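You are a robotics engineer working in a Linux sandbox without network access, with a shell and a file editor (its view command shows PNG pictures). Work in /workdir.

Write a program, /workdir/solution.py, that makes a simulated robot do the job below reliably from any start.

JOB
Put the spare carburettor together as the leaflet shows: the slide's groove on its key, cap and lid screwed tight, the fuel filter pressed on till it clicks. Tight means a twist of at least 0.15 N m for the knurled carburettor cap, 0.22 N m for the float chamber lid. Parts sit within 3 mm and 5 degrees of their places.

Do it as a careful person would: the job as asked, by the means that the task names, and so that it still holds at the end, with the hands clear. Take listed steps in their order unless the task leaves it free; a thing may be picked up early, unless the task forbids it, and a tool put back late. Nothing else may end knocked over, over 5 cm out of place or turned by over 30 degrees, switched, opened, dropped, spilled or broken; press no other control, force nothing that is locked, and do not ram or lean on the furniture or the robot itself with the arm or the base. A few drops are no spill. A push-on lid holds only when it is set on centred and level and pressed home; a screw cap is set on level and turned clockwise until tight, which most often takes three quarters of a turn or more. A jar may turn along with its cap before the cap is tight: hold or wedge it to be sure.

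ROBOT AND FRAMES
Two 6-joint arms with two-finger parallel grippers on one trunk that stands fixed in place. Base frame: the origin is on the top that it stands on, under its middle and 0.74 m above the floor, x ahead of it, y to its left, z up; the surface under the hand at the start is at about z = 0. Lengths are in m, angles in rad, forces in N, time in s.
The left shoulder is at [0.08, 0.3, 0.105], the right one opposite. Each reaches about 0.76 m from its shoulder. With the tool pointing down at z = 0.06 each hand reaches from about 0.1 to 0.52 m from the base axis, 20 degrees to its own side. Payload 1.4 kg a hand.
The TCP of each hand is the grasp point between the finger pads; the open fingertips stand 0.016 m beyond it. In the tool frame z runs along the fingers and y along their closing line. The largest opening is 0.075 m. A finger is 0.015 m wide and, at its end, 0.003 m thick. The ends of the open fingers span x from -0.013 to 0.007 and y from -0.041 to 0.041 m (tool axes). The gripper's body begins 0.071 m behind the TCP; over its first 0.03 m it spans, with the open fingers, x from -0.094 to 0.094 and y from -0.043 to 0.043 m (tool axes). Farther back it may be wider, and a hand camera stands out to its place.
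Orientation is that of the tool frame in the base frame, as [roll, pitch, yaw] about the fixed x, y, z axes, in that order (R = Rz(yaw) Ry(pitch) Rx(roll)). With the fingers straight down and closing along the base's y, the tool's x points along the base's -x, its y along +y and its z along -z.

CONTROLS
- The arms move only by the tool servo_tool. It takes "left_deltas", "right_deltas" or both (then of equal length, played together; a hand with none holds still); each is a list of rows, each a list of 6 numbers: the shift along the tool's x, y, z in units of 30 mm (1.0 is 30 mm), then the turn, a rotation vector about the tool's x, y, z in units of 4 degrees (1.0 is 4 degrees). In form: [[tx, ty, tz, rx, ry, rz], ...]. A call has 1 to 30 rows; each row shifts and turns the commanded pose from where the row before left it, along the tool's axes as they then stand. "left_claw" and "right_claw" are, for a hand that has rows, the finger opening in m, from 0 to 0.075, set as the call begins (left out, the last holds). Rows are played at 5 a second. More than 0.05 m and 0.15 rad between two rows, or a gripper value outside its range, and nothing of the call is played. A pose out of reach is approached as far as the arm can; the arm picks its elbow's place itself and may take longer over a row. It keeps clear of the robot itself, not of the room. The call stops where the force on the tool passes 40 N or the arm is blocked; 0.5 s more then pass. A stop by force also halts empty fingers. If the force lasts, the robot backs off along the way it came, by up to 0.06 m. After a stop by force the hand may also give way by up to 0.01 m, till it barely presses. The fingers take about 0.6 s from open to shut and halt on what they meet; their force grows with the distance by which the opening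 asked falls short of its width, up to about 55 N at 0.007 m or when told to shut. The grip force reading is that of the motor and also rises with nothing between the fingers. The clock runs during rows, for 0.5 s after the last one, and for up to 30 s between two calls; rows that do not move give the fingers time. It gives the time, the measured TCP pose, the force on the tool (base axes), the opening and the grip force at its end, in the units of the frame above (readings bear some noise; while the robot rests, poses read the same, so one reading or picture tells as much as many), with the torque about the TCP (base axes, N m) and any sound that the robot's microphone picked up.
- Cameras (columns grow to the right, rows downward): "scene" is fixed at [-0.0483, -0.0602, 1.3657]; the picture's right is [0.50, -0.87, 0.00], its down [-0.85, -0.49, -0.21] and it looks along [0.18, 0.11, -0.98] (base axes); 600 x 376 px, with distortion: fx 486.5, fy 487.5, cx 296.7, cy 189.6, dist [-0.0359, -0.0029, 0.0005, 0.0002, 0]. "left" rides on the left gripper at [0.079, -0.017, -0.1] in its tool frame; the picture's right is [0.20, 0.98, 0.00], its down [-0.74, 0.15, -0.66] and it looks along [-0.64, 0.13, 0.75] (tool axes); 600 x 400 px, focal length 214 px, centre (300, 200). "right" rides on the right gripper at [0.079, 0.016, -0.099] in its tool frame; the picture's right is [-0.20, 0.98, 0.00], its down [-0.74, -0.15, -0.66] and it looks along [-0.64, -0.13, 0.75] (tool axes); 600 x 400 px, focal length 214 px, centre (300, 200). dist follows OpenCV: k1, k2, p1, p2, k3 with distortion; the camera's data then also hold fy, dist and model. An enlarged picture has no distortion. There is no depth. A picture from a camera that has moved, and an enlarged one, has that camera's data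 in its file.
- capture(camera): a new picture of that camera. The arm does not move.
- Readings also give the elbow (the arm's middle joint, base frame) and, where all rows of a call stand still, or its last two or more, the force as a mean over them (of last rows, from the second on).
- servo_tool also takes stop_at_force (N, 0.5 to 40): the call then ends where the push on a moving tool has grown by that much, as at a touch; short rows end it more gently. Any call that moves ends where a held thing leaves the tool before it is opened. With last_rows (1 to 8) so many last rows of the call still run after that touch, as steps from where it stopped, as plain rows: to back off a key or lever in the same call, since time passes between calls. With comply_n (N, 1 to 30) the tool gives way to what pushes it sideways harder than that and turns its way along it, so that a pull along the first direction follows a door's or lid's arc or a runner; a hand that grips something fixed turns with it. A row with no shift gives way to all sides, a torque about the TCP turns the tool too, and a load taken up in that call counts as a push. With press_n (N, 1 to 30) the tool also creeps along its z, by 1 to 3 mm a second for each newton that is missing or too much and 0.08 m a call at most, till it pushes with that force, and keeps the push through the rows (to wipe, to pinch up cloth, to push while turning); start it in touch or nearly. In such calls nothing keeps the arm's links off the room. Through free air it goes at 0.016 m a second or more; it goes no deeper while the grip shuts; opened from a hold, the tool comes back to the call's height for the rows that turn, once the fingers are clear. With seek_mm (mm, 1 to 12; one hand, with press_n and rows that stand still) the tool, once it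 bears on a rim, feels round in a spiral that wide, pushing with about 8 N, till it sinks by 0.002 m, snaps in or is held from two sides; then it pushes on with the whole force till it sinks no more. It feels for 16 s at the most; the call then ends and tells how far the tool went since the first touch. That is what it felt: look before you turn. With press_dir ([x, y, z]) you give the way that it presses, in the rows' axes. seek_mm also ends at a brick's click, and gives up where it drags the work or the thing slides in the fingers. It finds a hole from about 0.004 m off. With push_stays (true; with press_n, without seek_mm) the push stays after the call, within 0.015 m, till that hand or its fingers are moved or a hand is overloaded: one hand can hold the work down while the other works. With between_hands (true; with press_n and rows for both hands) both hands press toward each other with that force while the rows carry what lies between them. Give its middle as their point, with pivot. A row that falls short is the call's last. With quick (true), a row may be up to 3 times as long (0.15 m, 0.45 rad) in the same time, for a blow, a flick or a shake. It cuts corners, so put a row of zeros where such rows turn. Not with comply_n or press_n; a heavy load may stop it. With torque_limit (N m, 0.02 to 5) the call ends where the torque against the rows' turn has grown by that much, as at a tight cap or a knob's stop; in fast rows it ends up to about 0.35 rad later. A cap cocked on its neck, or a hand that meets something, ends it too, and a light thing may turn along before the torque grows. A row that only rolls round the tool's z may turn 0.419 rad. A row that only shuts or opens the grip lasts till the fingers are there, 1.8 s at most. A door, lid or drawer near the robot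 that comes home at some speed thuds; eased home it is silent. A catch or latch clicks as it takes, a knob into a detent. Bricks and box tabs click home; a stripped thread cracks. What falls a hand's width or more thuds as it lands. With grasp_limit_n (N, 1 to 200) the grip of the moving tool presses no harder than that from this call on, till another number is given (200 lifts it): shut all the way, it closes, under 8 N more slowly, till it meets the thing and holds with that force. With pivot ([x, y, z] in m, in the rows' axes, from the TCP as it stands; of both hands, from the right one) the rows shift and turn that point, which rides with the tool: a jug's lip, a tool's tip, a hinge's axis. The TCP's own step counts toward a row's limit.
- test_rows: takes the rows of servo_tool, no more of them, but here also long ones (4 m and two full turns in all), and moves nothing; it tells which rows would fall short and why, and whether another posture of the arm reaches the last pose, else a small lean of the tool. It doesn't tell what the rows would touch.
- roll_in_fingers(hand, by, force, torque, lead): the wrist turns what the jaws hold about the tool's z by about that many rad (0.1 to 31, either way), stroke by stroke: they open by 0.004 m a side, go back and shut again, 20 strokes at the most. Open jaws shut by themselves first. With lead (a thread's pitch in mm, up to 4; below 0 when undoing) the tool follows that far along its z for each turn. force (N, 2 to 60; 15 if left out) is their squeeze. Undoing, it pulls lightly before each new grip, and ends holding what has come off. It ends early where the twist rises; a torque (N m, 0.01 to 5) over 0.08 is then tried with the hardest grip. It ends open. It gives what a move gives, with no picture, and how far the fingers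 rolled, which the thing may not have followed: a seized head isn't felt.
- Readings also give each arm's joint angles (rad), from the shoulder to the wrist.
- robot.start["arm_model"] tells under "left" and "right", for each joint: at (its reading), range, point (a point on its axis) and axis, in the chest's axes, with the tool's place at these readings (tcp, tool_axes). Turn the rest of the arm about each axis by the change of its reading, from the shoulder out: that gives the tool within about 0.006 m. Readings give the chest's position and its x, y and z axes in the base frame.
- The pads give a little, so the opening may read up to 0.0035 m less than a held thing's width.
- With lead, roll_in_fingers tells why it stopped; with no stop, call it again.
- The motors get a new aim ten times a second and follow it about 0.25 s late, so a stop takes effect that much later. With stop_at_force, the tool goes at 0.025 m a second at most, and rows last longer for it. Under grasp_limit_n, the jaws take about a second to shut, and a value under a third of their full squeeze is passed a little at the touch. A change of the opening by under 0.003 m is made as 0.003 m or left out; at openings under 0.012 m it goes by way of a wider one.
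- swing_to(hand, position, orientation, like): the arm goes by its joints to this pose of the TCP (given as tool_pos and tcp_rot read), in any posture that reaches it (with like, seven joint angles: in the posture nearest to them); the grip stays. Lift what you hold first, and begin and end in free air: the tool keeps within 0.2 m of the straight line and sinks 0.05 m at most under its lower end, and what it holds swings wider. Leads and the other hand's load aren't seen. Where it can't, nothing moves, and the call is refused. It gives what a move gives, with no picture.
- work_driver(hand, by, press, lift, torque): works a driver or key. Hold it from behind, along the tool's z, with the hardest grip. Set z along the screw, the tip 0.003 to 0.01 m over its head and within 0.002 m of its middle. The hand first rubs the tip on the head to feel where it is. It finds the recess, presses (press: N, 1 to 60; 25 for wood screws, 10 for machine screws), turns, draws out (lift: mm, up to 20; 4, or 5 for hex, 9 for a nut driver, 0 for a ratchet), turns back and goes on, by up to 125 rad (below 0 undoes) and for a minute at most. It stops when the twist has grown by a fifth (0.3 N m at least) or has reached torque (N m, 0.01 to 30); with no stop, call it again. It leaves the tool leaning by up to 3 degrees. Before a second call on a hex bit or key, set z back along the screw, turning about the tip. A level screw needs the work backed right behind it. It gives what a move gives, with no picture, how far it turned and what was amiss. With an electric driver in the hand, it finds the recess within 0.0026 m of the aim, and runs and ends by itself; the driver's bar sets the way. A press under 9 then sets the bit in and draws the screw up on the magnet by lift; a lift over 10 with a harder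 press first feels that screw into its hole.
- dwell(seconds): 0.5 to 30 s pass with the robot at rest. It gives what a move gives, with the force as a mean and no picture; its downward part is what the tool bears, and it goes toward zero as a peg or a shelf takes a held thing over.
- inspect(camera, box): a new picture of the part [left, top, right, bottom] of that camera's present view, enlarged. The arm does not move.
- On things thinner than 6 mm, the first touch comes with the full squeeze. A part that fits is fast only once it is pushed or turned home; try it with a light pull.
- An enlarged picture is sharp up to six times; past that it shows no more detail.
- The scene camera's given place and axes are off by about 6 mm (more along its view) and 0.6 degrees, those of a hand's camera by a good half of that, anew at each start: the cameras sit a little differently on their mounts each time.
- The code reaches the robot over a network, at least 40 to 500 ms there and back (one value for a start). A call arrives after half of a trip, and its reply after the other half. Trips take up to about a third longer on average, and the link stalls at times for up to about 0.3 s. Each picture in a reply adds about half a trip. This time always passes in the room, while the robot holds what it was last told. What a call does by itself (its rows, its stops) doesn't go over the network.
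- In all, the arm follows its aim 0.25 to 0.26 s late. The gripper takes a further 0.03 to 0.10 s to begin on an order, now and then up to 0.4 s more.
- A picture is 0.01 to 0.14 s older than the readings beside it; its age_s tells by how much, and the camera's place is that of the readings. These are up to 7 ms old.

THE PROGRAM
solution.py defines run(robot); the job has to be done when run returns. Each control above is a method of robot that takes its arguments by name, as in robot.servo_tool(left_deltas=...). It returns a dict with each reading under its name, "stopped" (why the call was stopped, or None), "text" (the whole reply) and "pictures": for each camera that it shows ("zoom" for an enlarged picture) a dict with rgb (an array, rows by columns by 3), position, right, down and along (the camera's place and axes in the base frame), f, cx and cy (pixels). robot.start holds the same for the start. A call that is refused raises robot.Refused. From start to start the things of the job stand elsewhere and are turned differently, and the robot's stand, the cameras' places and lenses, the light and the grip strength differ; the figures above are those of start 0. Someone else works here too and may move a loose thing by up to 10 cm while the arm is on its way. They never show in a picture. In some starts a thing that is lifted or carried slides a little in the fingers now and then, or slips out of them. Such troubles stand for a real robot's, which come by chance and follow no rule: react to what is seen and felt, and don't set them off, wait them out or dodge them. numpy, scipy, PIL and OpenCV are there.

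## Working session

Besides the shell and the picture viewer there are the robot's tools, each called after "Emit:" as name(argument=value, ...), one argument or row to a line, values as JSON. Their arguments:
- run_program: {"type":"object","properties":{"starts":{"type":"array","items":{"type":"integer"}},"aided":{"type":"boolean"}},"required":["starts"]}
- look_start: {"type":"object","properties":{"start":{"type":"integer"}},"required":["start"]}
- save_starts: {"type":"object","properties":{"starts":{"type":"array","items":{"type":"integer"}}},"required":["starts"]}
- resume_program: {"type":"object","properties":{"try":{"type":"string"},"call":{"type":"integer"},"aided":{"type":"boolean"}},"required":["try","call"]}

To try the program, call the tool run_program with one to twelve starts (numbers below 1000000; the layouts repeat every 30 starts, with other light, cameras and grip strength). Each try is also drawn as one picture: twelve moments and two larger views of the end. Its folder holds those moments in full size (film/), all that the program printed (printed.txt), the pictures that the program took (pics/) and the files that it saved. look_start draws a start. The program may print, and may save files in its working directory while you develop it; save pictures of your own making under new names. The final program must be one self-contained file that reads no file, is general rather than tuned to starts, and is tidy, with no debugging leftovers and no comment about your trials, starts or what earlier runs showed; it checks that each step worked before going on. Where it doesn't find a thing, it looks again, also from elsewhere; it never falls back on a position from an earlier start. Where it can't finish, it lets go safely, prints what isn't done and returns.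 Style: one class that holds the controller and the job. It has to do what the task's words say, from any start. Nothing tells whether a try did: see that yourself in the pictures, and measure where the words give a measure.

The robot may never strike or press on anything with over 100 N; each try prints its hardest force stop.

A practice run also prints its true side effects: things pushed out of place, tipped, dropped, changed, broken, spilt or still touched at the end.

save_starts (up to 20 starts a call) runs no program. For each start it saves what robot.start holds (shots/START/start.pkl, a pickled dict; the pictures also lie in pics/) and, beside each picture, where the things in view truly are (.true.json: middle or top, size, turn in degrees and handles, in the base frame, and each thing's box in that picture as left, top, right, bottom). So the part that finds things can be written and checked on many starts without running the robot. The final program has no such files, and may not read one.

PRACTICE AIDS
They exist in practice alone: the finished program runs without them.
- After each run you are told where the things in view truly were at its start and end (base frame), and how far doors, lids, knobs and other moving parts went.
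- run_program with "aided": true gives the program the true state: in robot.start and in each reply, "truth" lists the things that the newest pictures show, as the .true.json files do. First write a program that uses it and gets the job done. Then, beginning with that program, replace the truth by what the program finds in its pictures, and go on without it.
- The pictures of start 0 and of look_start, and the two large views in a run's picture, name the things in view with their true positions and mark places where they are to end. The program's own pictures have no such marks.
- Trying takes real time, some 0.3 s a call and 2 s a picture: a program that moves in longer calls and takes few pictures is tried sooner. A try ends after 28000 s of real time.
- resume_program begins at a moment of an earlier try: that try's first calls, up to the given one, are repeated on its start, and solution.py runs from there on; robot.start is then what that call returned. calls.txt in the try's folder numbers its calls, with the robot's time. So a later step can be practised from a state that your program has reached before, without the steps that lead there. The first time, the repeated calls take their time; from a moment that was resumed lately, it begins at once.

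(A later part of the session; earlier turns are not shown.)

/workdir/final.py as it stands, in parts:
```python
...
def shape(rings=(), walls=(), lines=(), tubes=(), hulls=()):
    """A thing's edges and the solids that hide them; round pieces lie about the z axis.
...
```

```bash
cd /workdir && cmp solution.py final.py && cat ver.py && python3 ver.py 055 147 140 141 153 144; ls runs | tail -7
```

```text
import sys,glob,json,re,numpy as np,cv2
run=int(sys.argv[1]); rows=[]
for s in sys.argv[2:]:
    d=f'runs/{run:03d}_start{s}'; fs=sorted(glob.glob(d+'/pics/*_zoom.json'),key=lambda f:int(f.split('/')[-1].split('_')[0]))
    ids=[int(f.split('/')[-1].split('_')[0]) for f in fs]; J=[json.load(open(f)) for f in fs]
    pairs=[k for k in range(1,len(fs)) if ids[k]-ids[k-1]==1 and np.allclose(J[k]['position'],J[k-1]['position'],atol=2e-4)]
    last=[k for k,n in zip(pairs,pairs[1:]+[None]) if k+1<len(fs) and k+2 not in pairs and np.linalg.norm(np.subtract(J[k+1]['position'],J[k]['position']))>.07]
    ims=[]
    for k in last:
        im=cv2.imread(fs[k].replace('.json','.png'))[:,100:500]; im=cv2.resize(im,(200,200),interpolation=cv2.INTER_AREA)
        cv2.putText(im,f'{s}:{ids[k]}',(2,12),0,.45,(0,255,255),1); ims.append(im)
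    while len(ims)%7: ims.append(np.zeros((200,200,3),np.uint8))
    rows+=[np.hstack(ims[i:i+7]) for i in range(0,len(ims),7)]
cv2.imwrite('v/a.png',np.vstack(rows))
052_start29
054_start27
055_start140
055_start141
055_start144
055_start147
055_start153
```

View /workdir/v/a.png

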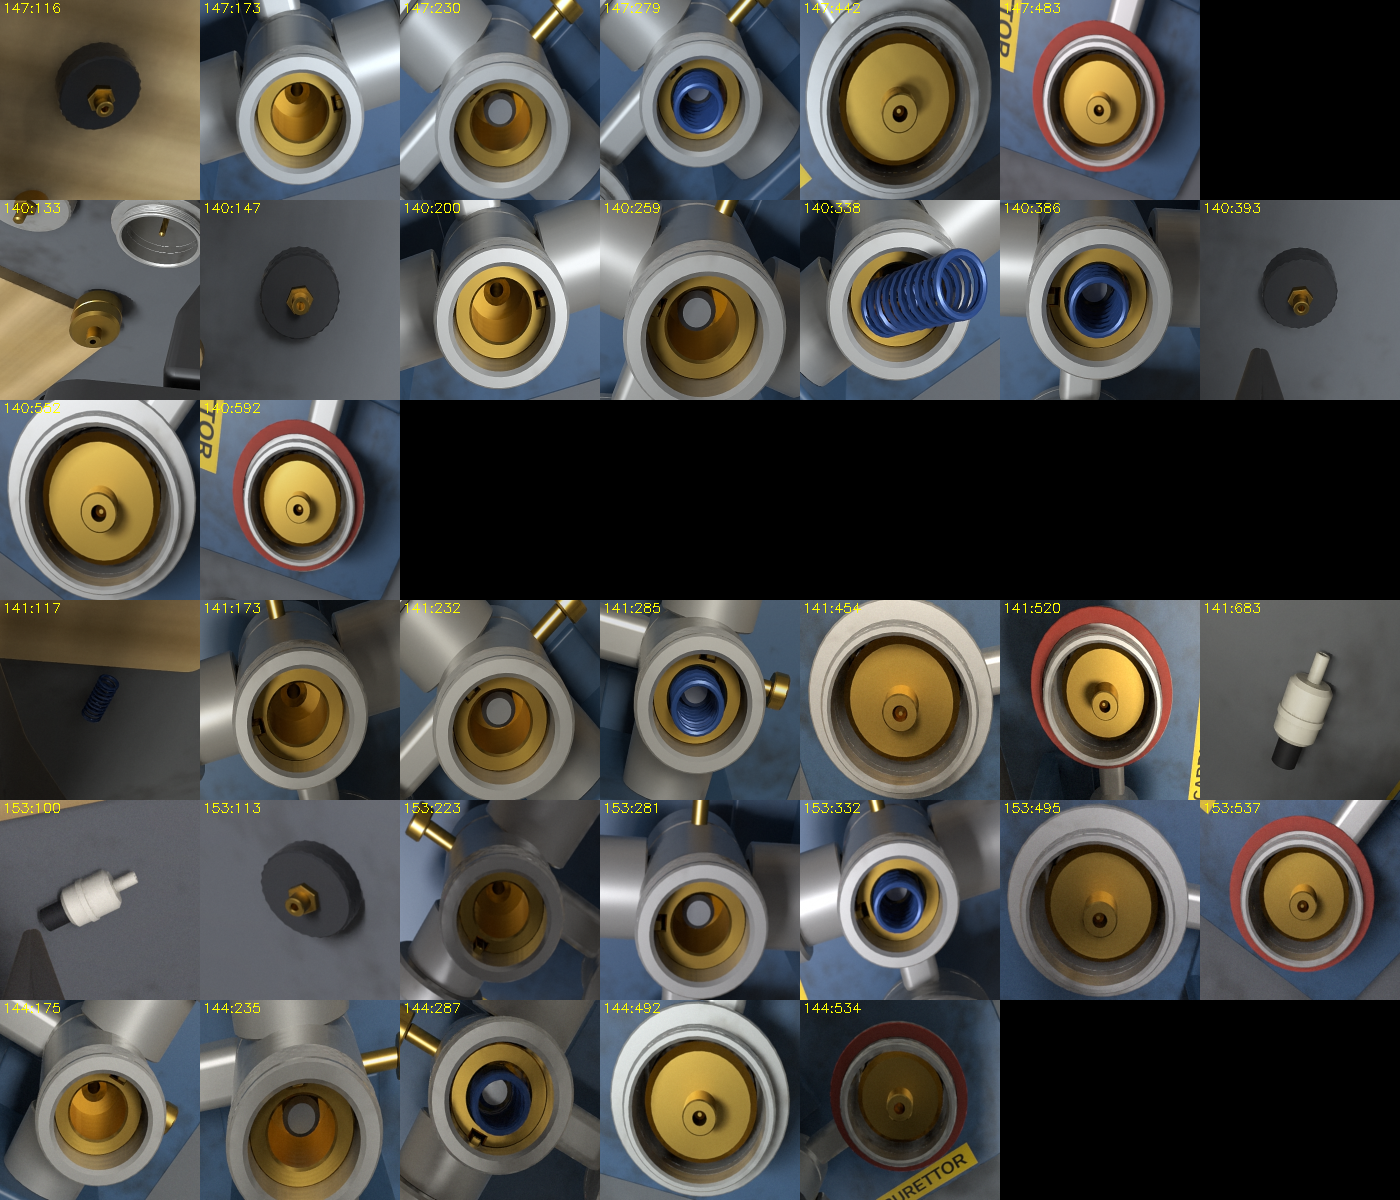

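Emit:
run_program(
  starts=[148,150,163,169,156],
  aided=false,
)

```text
start 148: the program ran to its end; ended at 1518 s after 701 calls; force stops 0; side effects: none; picture: runs/056_start148/film.png
truly, at the start (base frame, m): spare carburettor middle [0.285, 0.027, 0.046], turned -90.0 degrees; throttle slide middle [0.389, 0.138, 0.017], turned 61.0 degrees; jet needle middle [0.385, 0.247, 0.033], turned -90.0 degrees; slide spring middle [0.326, 0.429, 0.013], turned -138.0 degrees; brass float middle [0.447, -0.365, 0.016], turned 44.0 degrees; red fibre washer middle [0.293, -0.282, 0.018], turned -90.0 degrees; knurled carburettor cap middle [0.48, 0.279, 0.013], turned 122.0 degrees; float chamber lid middle [0.196, -0.203, 0.013], turned -167.0 degrees; fuel filter middle [0.271, -0.373, 0.01], turned -100.0 degrees; slide parts board middle [0.345, 0.292, 0.023], turned -90.0 degrees; float parts board middle [0.338, -0.237, 0.01], turned -90.0 degrees; carburettor leaflet middle [0.6, -0.03, 0.133], turned -92.0 degrees
truly, at the end (base frame, m): spare carburettor middle [0.285, 0.027, 0.046], turned -90.0 degrees; slide spring middle [0.286, 0.056, 0.079], turned -141.0 degrees; knurled carburettor cap middle [0.285, 0.057, 0.096], turned 66.0 degrees; float chamber lid middle [0.285, -0.005, 0.076], turned -87.0 degrees; fuel filter middle [0.286, -0.006, 0.104], turned 176.0 degrees; slide parts board middle [0.345, 0.292, 0.023], turned -90.0 degrees; float parts board middle [0.338, -0.237, 0.01], turned -90.0 degrees
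The slide is fitted.
The needle is fitted.
The spring is fitted.
The cap bears a twist of 0.37 N m.
The cap is fitted.
The float is fitted.
The washer is fitted.
The lid bears a twist of 0.40 N m.
The lid is fitted.
The filter is fitted.
The carburettor is put together.

start 150: the program ran to its end; ended at 1414 s after 684 calls; force stops 0; side effects: none; picture: runs/056_start150/film.png
truly, at the start (base frame, m): spare carburettor middle [0.285, 0.077, 0.046], turned -90.0 degrees; throttle slide middle [0.207, 0.473, 0.017], turned -106.0 degrees; jet needle middle [0.385, 0.297, 0.033], turned -90.0 degrees; slide spring middle [0.391, 0.221, 0.005], turned -11.0 degrees; brass float middle [0.197, -0.235, 0.018], turned -164.0 degrees; red fibre washer middle [0.3, -0.233, 0.018], turned -90.0 degrees; float chamber lid middle [0.405, -0.192, 0.022], turned -144.0 degrees; fuel filter middle [0.461, -0.055, 0.01], turned -133.0 degrees; slide parts board middle [0.345, 0.342, 0.023], turned -90.0 degrees; float parts board middle [0.345, -0.188, 0.01], turned -90.0 degrees; carburettor leaflet middle [0.614, 0.039, 0.133], turned -95.0 degrees
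truly, at the end (base frame, m): spare carburettor middle [0.285, 0.077, 0.046], turned -90.0 degrees; throttle slide middle [0.285, 0.107, 0.067], turned -89.0 degrees; jet needle middle [0.285, 0.107, 0.054], turned -85.0 degrees; slide spring middle [0.285, 0.107, 0.079], turned 1.0 degrees; knurled carburettor cap middle [0.285, 0.107, 0.096], turned 159.0 degrees; float chamber lid middle [0.285, 0.045, 0.076], turned 180.0 degrees; fuel filter middle [0.285, 0.045, 0.104], turned 169.0 degrees; slide parts board middle [0.345, 0.342, 0.023], turned -90.0 degrees; float parts board middle [0.345, -0.188, 0.01], turned -90.0 degrees
The slide is fitted.
The needle is fitted.
The spring is fitted.
The cap bears a twist of 0.36 N m.
The cap is fitted.
The float is fitted.
The washer is fitted.
The lid bears a twist of 0.55 N m.
The lid is fitted.
The filter is fitted.
The carburettor is put together.

start 163: the program ran to its end; ended at 1238 s after 604 calls; force stops 0; side effects: none; picture: runs/056_start163/film.png
truly, at the start (base frame, m): spare carburettor middle [0.285, 0.027, 0.046], turned -90.0 degrees; throttle slide middle [0.195, 0.408, 0.017], turned 23.0 degrees; jet needle middle [0.385, 0.247, 0.033], turned -90.0 degrees; slide spring middle [0.199, 0.264, 0.013], turned 8.0 degrees; brass float middle [0.229, -0.137, 0.023], turned 49.0 degrees; red fibre washer middle [0.265, -0.29, 0.018], turned -76.0 degrees; knurled carburettor cap middle [0.485, 0.302, 0.013], turned 16.0 degrees; float chamber lid middle [0.305, -0.124, 0.02], turned -65.0 degrees; fuel filter middle [0.202, -0.229, 0.019], turned 12.0 degrees; slide parts board middle [0.345, 0.292, 0.023], turned -90.0 degrees; float parts board middle [0.298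, -0.236, 0.01], turned -76.0 degrees; carburettor leaflet middle [0.588, 0.028, 0.133], turned -91.0 degrees
truly, at the end (base frame, m): spare carburettor middle [0.285, 0.027, 0.046], turned -90.0 degrees; throttle slide middle [0.285, 0.057, 0.067], turned -90.0 degrees; jet needle middle [0.285, 0.057, 0.054], turned -73.0 degrees; knurled carburettor cap middle [0.285, 0.057, 0.096], turned 59.0 degrees; float chamber lid middle [0.285, -0.005, 0.076], turned -168.0 degrees; fuel filter middle [0.285, -0.005, 0.104], turned 169.0 degrees; slide parts board middle [0.345, 0.292, 0.023], turned -90.0 degrees; float parts board middle [0.299, -0.236, 0.01], turned -76.0 degrees; carburettor leaflet middle [0.588, 0.028, 0.133], turned -91.0 degrees
The slide is fitted.
The needle is fitted.
The spring is fitted.
The cap bears a twist of 0.34 N m.
The cap is fitted.
The float is fitted.
The washer is fitted.
The lid bears a twist of 0.40 N m.
The lid is fitted.
The filter is fitted.
The carburettor is put together.

start 169: the program ran to its end; ended at 1401 s after 653 calls; force stops 0; side effects: none; picture: runs/056_start169/film.png
truly, at the start (base frame, m): spare carburettor middle [0.285, 0.127, 0.046], turned -90.0 degrees; jet needle middle [0.346, 0.391, 0.033], turned -81.0 degrees; slide spring middle [0.274, 0.378, 0.022], turned 98.0 degrees; brass float middle [0.266, -0.022, 0.018], turned 94.0 degrees; red fibre washer middle [0.298, -0.215, 0.018], turned -91.0 degrees; knurled carburettor cap middle [0.398, 0.491, 0.018], turned -112.0 degrees; float chamber lid middle [0.387, -0.081, 0.022], turned 139.0 degrees; fuel filter middle [0.314, -0.109, 0.019], turned 83.0 degrees; float parts board middle [0.344, -0.17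, 0.01], turned -91.0 degrees; slide parts board middle [0.299, 0.428, 0.023], turned -81.0 degrees; carburettor leaflet middle [0.595, 0.21, 0.133], turned -81.0 degrees
truly, at the end (base frame, m): spare carburettor middle [0.285, 0.127, 0.046], turned -90.0 degrees; throttle slide middle [0.285, 0.157, 0.067], turned -90.0 degrees; jet needle middle [0.286, 0.157, 0.054], turned -61.0 degrees; slide spring middle [0.286, 0.157, 0.079], turned 125.0 degrees; knurled carburettor cap middle [0.285, 0.157, 0.096], turned 131.0 degrees; float chamber lid middle [0.285, 0.095, 0.076], turned 137.0 degrees; fuel filter middle [0.284, 0.095, 0.104], turned 170.0 degrees; slide parts board middle [0.299, 0.428, 0.023], turned -80.0 degrees; float parts board middle [0.344, -0.17, 0.01], turned -91.0 degrees; carburettor leaflet middle [0.595, 0.21, 0.133], turned -81.0 degrees
The slide is fitted.
The needle is fitted.
The spring is fitted.
The cap bears a twist of 0.35 N m.
The cap is fitted.
The float is fitted.
The washer is fitted.
The lid bears a twist of 0.44 N m.
The lid is fitted.
The filter is fitted.
The carburettor is put together.

start 156: the program ran to its end; ended at 1479 s after 798 calls; force stops 0; side effects: none; picture: runs/056_start156/film.png
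truly, at the start (base frame, m): spare carburettor middle [0.285, 0.027, 0.046], turned -90.0 degrees; throttle slide middle [0.325, 0.398, 0.026], turned 42.0 degrees; jet needle middle [0.364, 0.303, 0.033], turned -87.0 degrees; slide spring middle [0.349, 0.341, 0.022], turned 41.0 degrees; brass float middle [0.266, -0.381, 0.018], turned 174.0 degrees; red fibre washer middle [0.3, -0.283, 0.018], turned -90.0 degrees; knurled carburettor cap middle [0.405, 0.32, 0.022], turned -109.0 degrees; float chamber lid middle [0.391, -0.229, 0.022], turned -105.0 degrees; fuel filter middle [0.22, -0.278, 0.01], turned 101.0 degrees; float parts board middle [0.345, -0.238, 0.01], turned -90.0 degrees; slide parts board middle [0.322, 0.346, 0.023], turned -87.0 degrees; carburettor leaflet middle [0.586, -0.101, 0.133], turned -94.0 degrees
truly, at the end (base frame, m): spare carburettor middle [0.285, 0.027, 0.046], turned -90.0 degrees; throttle slide middle [0.285, 0.057, 0.067], turned -92.0 degrees; jet needle middle [0.286, 0.057, 0.054], turned -89.0 degrees; slide spring middle [0.286, 0.057, 0.079], turned 33.0 degrees; red fibre washer middle [0.284, -0.004, 0.063], turned 153.0 degrees; knurled carburettor cap middle [0.285, 0.057, 0.096], turned 148.0 degrees; float chamber lid middle [0.285, -0.005, 0.076], turned 93.0 degrees; fuel filter middle [0.285, -0.005, 0.104], turned 179.0 degrees; slide parts board middle [0.322, 0.346, 0.023], turned -87.0 degrees; float parts board middle [0.345, -0.238, 0.01], turned -90.0 degrees; carburettor leaflet middle [0.586, -0.101, 0.133], turned -94.0 degrees
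The slide is fitted.
The needle is fitted.
The spring is fitted.
The cap bears a twist of 0.35 N m.
The cap is fitted.
The float is fitted.
The washer is fitted.
The lid bears a twist of 0.42 N m.
The lid is fitted.
The filter is fitted.
The carburettor is put together.
```

```bash
cd /workdir && python3 ver.py 056 148 150 163 169 156; cat sm.py; cat lg.sh; ls runs/056_start156 runs/056_start156/film; head -5 runs/056_start156/calls.txt
```

```text
import sys,glob,re
run=int(sys.argv[1])
for f in sorted(glob.glob(f'/workdir/runs/{run:03d}_start*/out.txt'),key=lambda f:int(re.search(r'start(\d+)',f).group(1))):
    s=re.search(r'start(\d+)',f).group(1); o=[]
    for sec in open(f).read().split('======= ')[1:]:
        n=sec.split('\n')[0][:3]; c=lambda k:len(re.findall(k,sec))
        t=''.join(' %s%d'%(a,c(k)) for a,k,m in (('p',' plan ',1),('i',' inserted ',1),('LOST',' LOST',0),('NOPLAN','NO PLAN',0),('NOWAY','NO WAY',0),('NOROUTE','NO ROUTE',0),('NOLONGER','NO LONGER',0),('!','   ! ',0),('site',' site ',1),('TROUBLE','TROUBLE',0),('Traceback','Traceback',0),('thud','thud',0)) if c(k)>m)
        if t: o.append(n+':'+t)
    print(s,' | '.join(o))
#!/bin/bash
# lg.sh RUN START PART [head]
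awk -v p="======= $3" '/^=======/{on=($0==p)} on' /workdir/runs/$(printf %03d $1)_start$2/out.txt | grep -v -E " (settle|scores|wide|survey|steer)" | cut -c1-${W:-190} | head -${4:-60}
runs/056_start156:
calls.txt
film
film.png
pics
printed.txt
solution.py

runs/056_start156/film:
00_0s.png
01_51s.png
02_107s.png
03_157s.png
04_227s.png
05_328s.png
06_529s.png
07_725s.png
08_894s.png
09_1061s.png
10_1306s.png
11_1479s.png
1 4.3 s servo_tool
2 8.7 s servo_tool
3 10.0 s servo_tool
4 10.1 s inspect
5 11.8 s servo_tool
```

View /workdir/v/a.png

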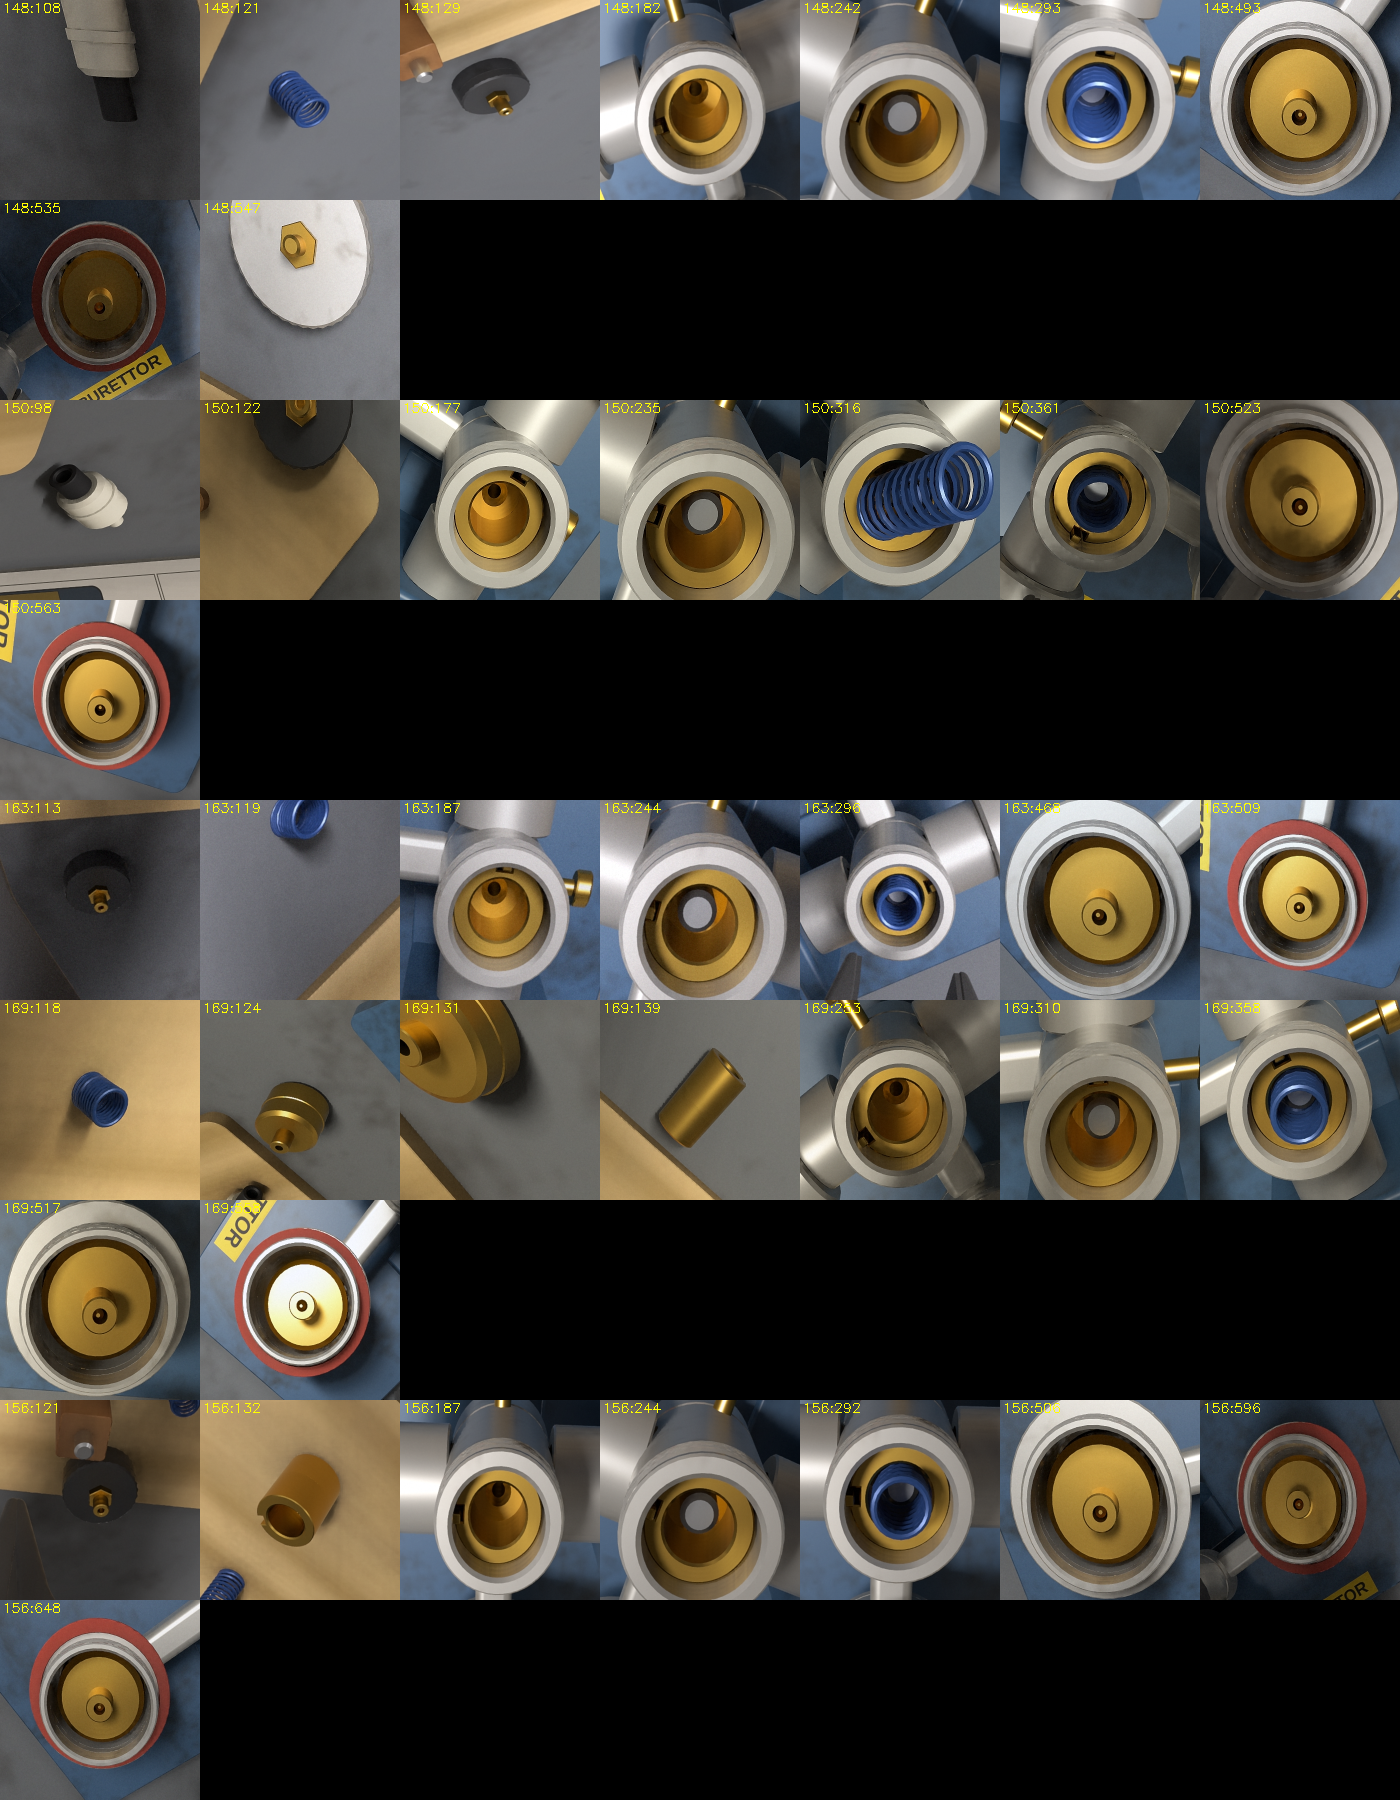

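```bash
cd /workdir && cat > t66.py <<'E'
import sys,glob,cv2,numpy as np
d,a,b=sys.argv[1],int(sys.argv[2]),int(sys.argv[3]); out=sys.argv[4]
fs=sorted(glob.glob(f'runs/{d}/pics/*.png'),key=lambda f:int(f.split('/')[-1].split('_')[0]))
fs=[f for f in fs if a<=int(f.split('/')[-1].split('_')[0])<=b and 'zoom' in f]
ims=[]
for f in fs:
    im=cv2.resize(cv2.imread(f),(210,140),interpolation=cv2.INTER_AREA)
    cv2.putText(im,f.split('/')[-1].split('_')[0],(2,12),0,.45,(0,255,255),1); ims.append(im)
print(len(ims))
while len(ims)%8: ims.append(np.zeros((140,210,3),np.uint8))
cv2.imwrite(out,np.vstack([np.hstack(ims[i:i+8]) for i in range(0,len(ims),8)]))
E
python3 t66.py 056_start156 500 660 v/b.png; python3 t66.py 055_start141 600 760 v/c.png
python3 - <<'E'
import glob,cv2,numpy as np
ims=[]
for d in sorted(glob.glob('/workdir/runs/05[56]_start*')):
    f=sorted(glob.glob(d+'/film/*.png'))[-1]; im=cv2.imread(f); h,w=im.shape[:2]
    im=cv2.resize(im,(420,int(420*h/w)),interpolation=cv2.INTER_AREA); cv2.putText(im,d.split('start')[-1],(4,18),0,.6,(0,255,255),2); ims.append(im)
while len(ims)%4: ims.append(np.zeros_like(ims[0]))
cv2.imwrite('/workdir/v/d.png',np.vstack([np.hstack(ims[i:i+4]) for i in range(0,len(ims),4)]))
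E
grep -il "thud" runs/05[56]_start*/*.txt
```

```text
41
28
```

View /workdir/v/b.png

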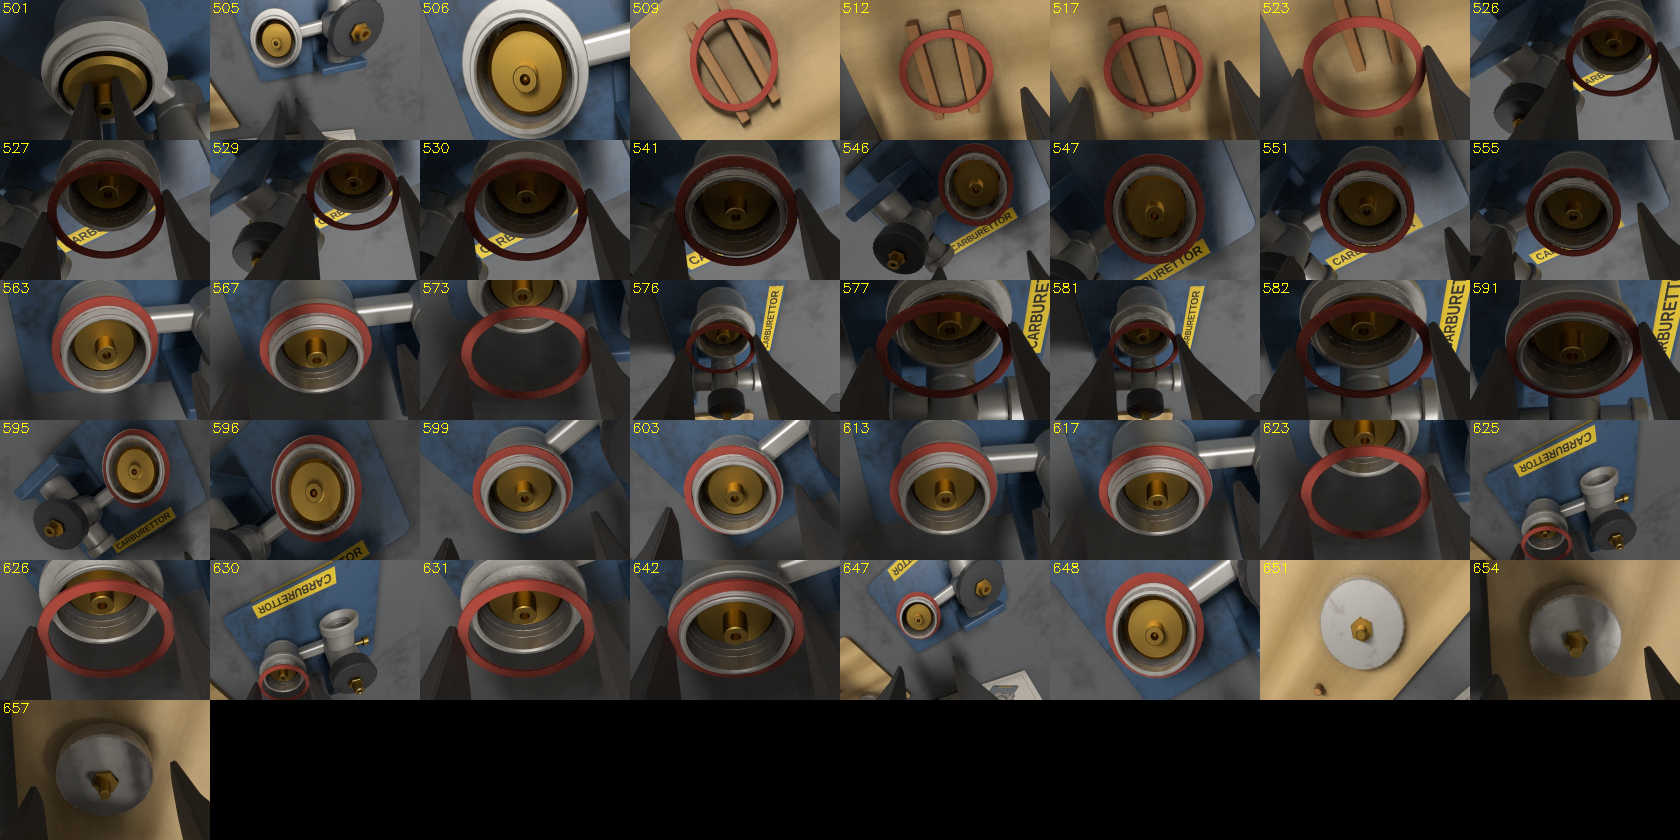

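View /workdir/v/c.png

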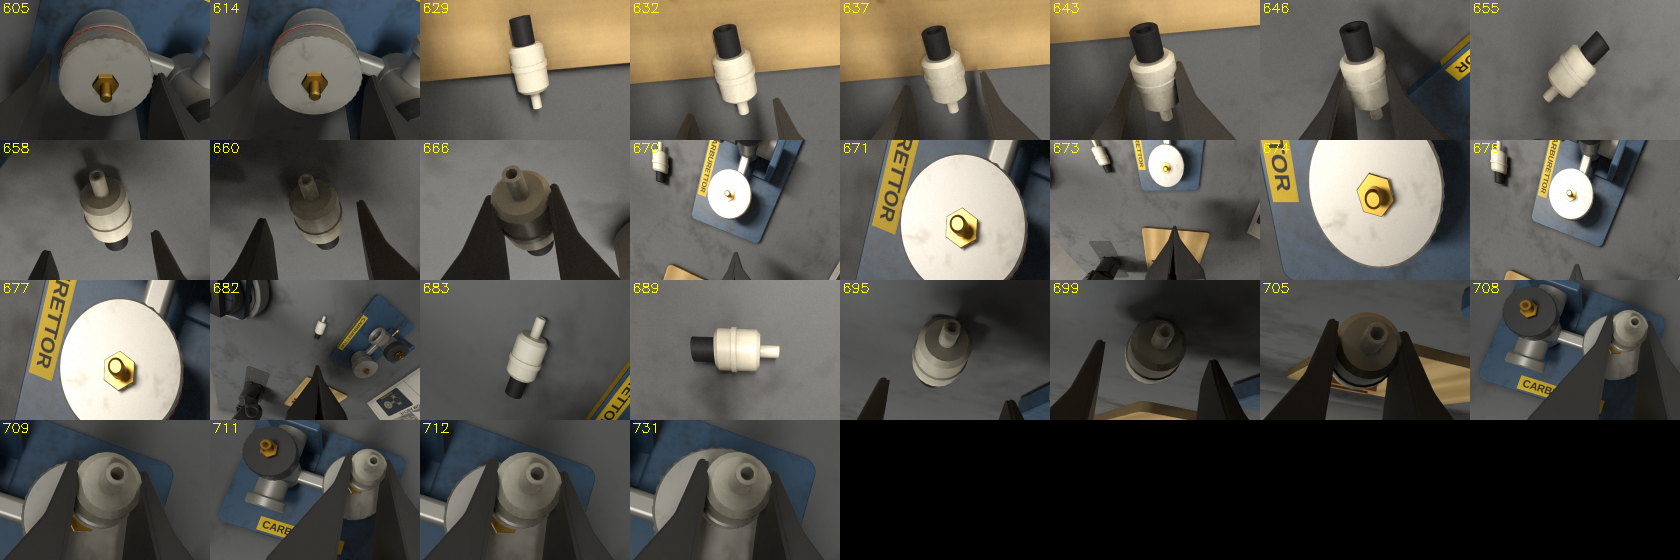

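View /workdir/v/d.png

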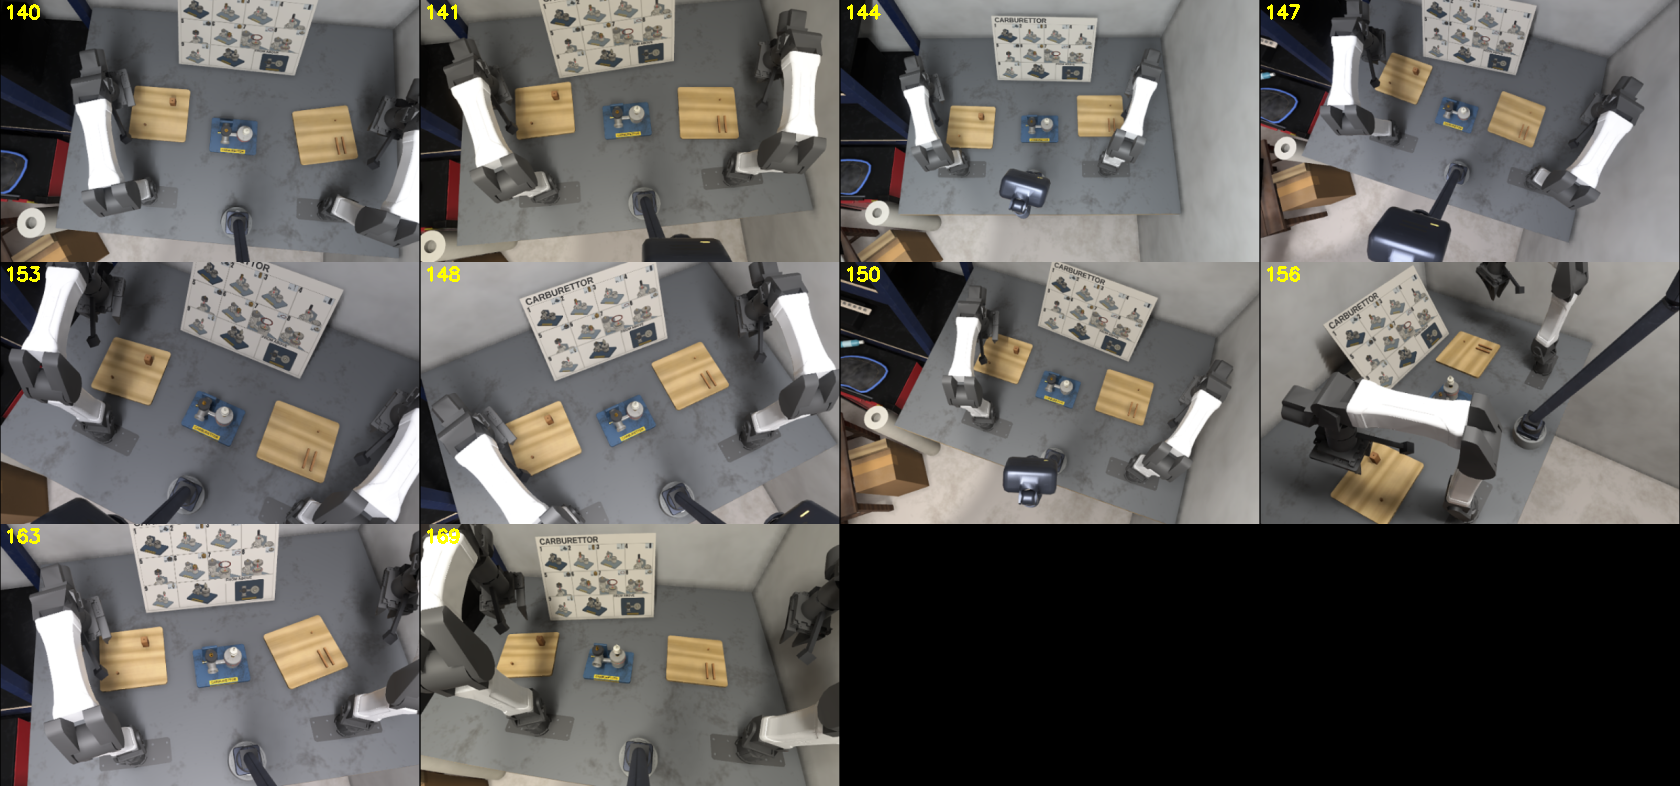

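```bash
cd /workdir && sed -e 's/(210,140)/(135,90)/; s/(140,210,3)/(90,135,3)/; s/%8/%14/; s/i:i+8/i:i+14/; s/len(ims),8/len(ims),14/; s/,0,.45,/,0,.38,/' t66.py > t67.py && for d in 055_start147 055_start140 055_start141 055_start153 055_start144 056_start148 056_start150 056_start163 056_start169 056_start156; do python3 t67.py $d 125 2000 v/m_${d#*start}.png; done
python3 - <<'E'
import cv2,numpy as np
for k,(a,b) in enumerate([(147,140),(141,153),(144,148),(150,163),(169,156)]):
    A,B=[cv2.imread(f'/workdir/v/m_{s}.png') for s in (a,b)]
    cv2.imwrite(f'/workdir/v/p{k}.png',np.vstack([A,np.full((12,A.shape[1],3),255,np.uint8),B])); print(A.shape,B.shape)
E
```

```text
91
130
122
99
110
120
111
97
110
137
(630, 1890, 3) (900, 1890, 3)
(810, 1890, 3) (720, 1890, 3)
(720, 1890, 3) (810, 1890, 3)
(720, 1890, 3) (630, 1890, 3)
(720, 1890, 3) (900, 1890, 3)
```

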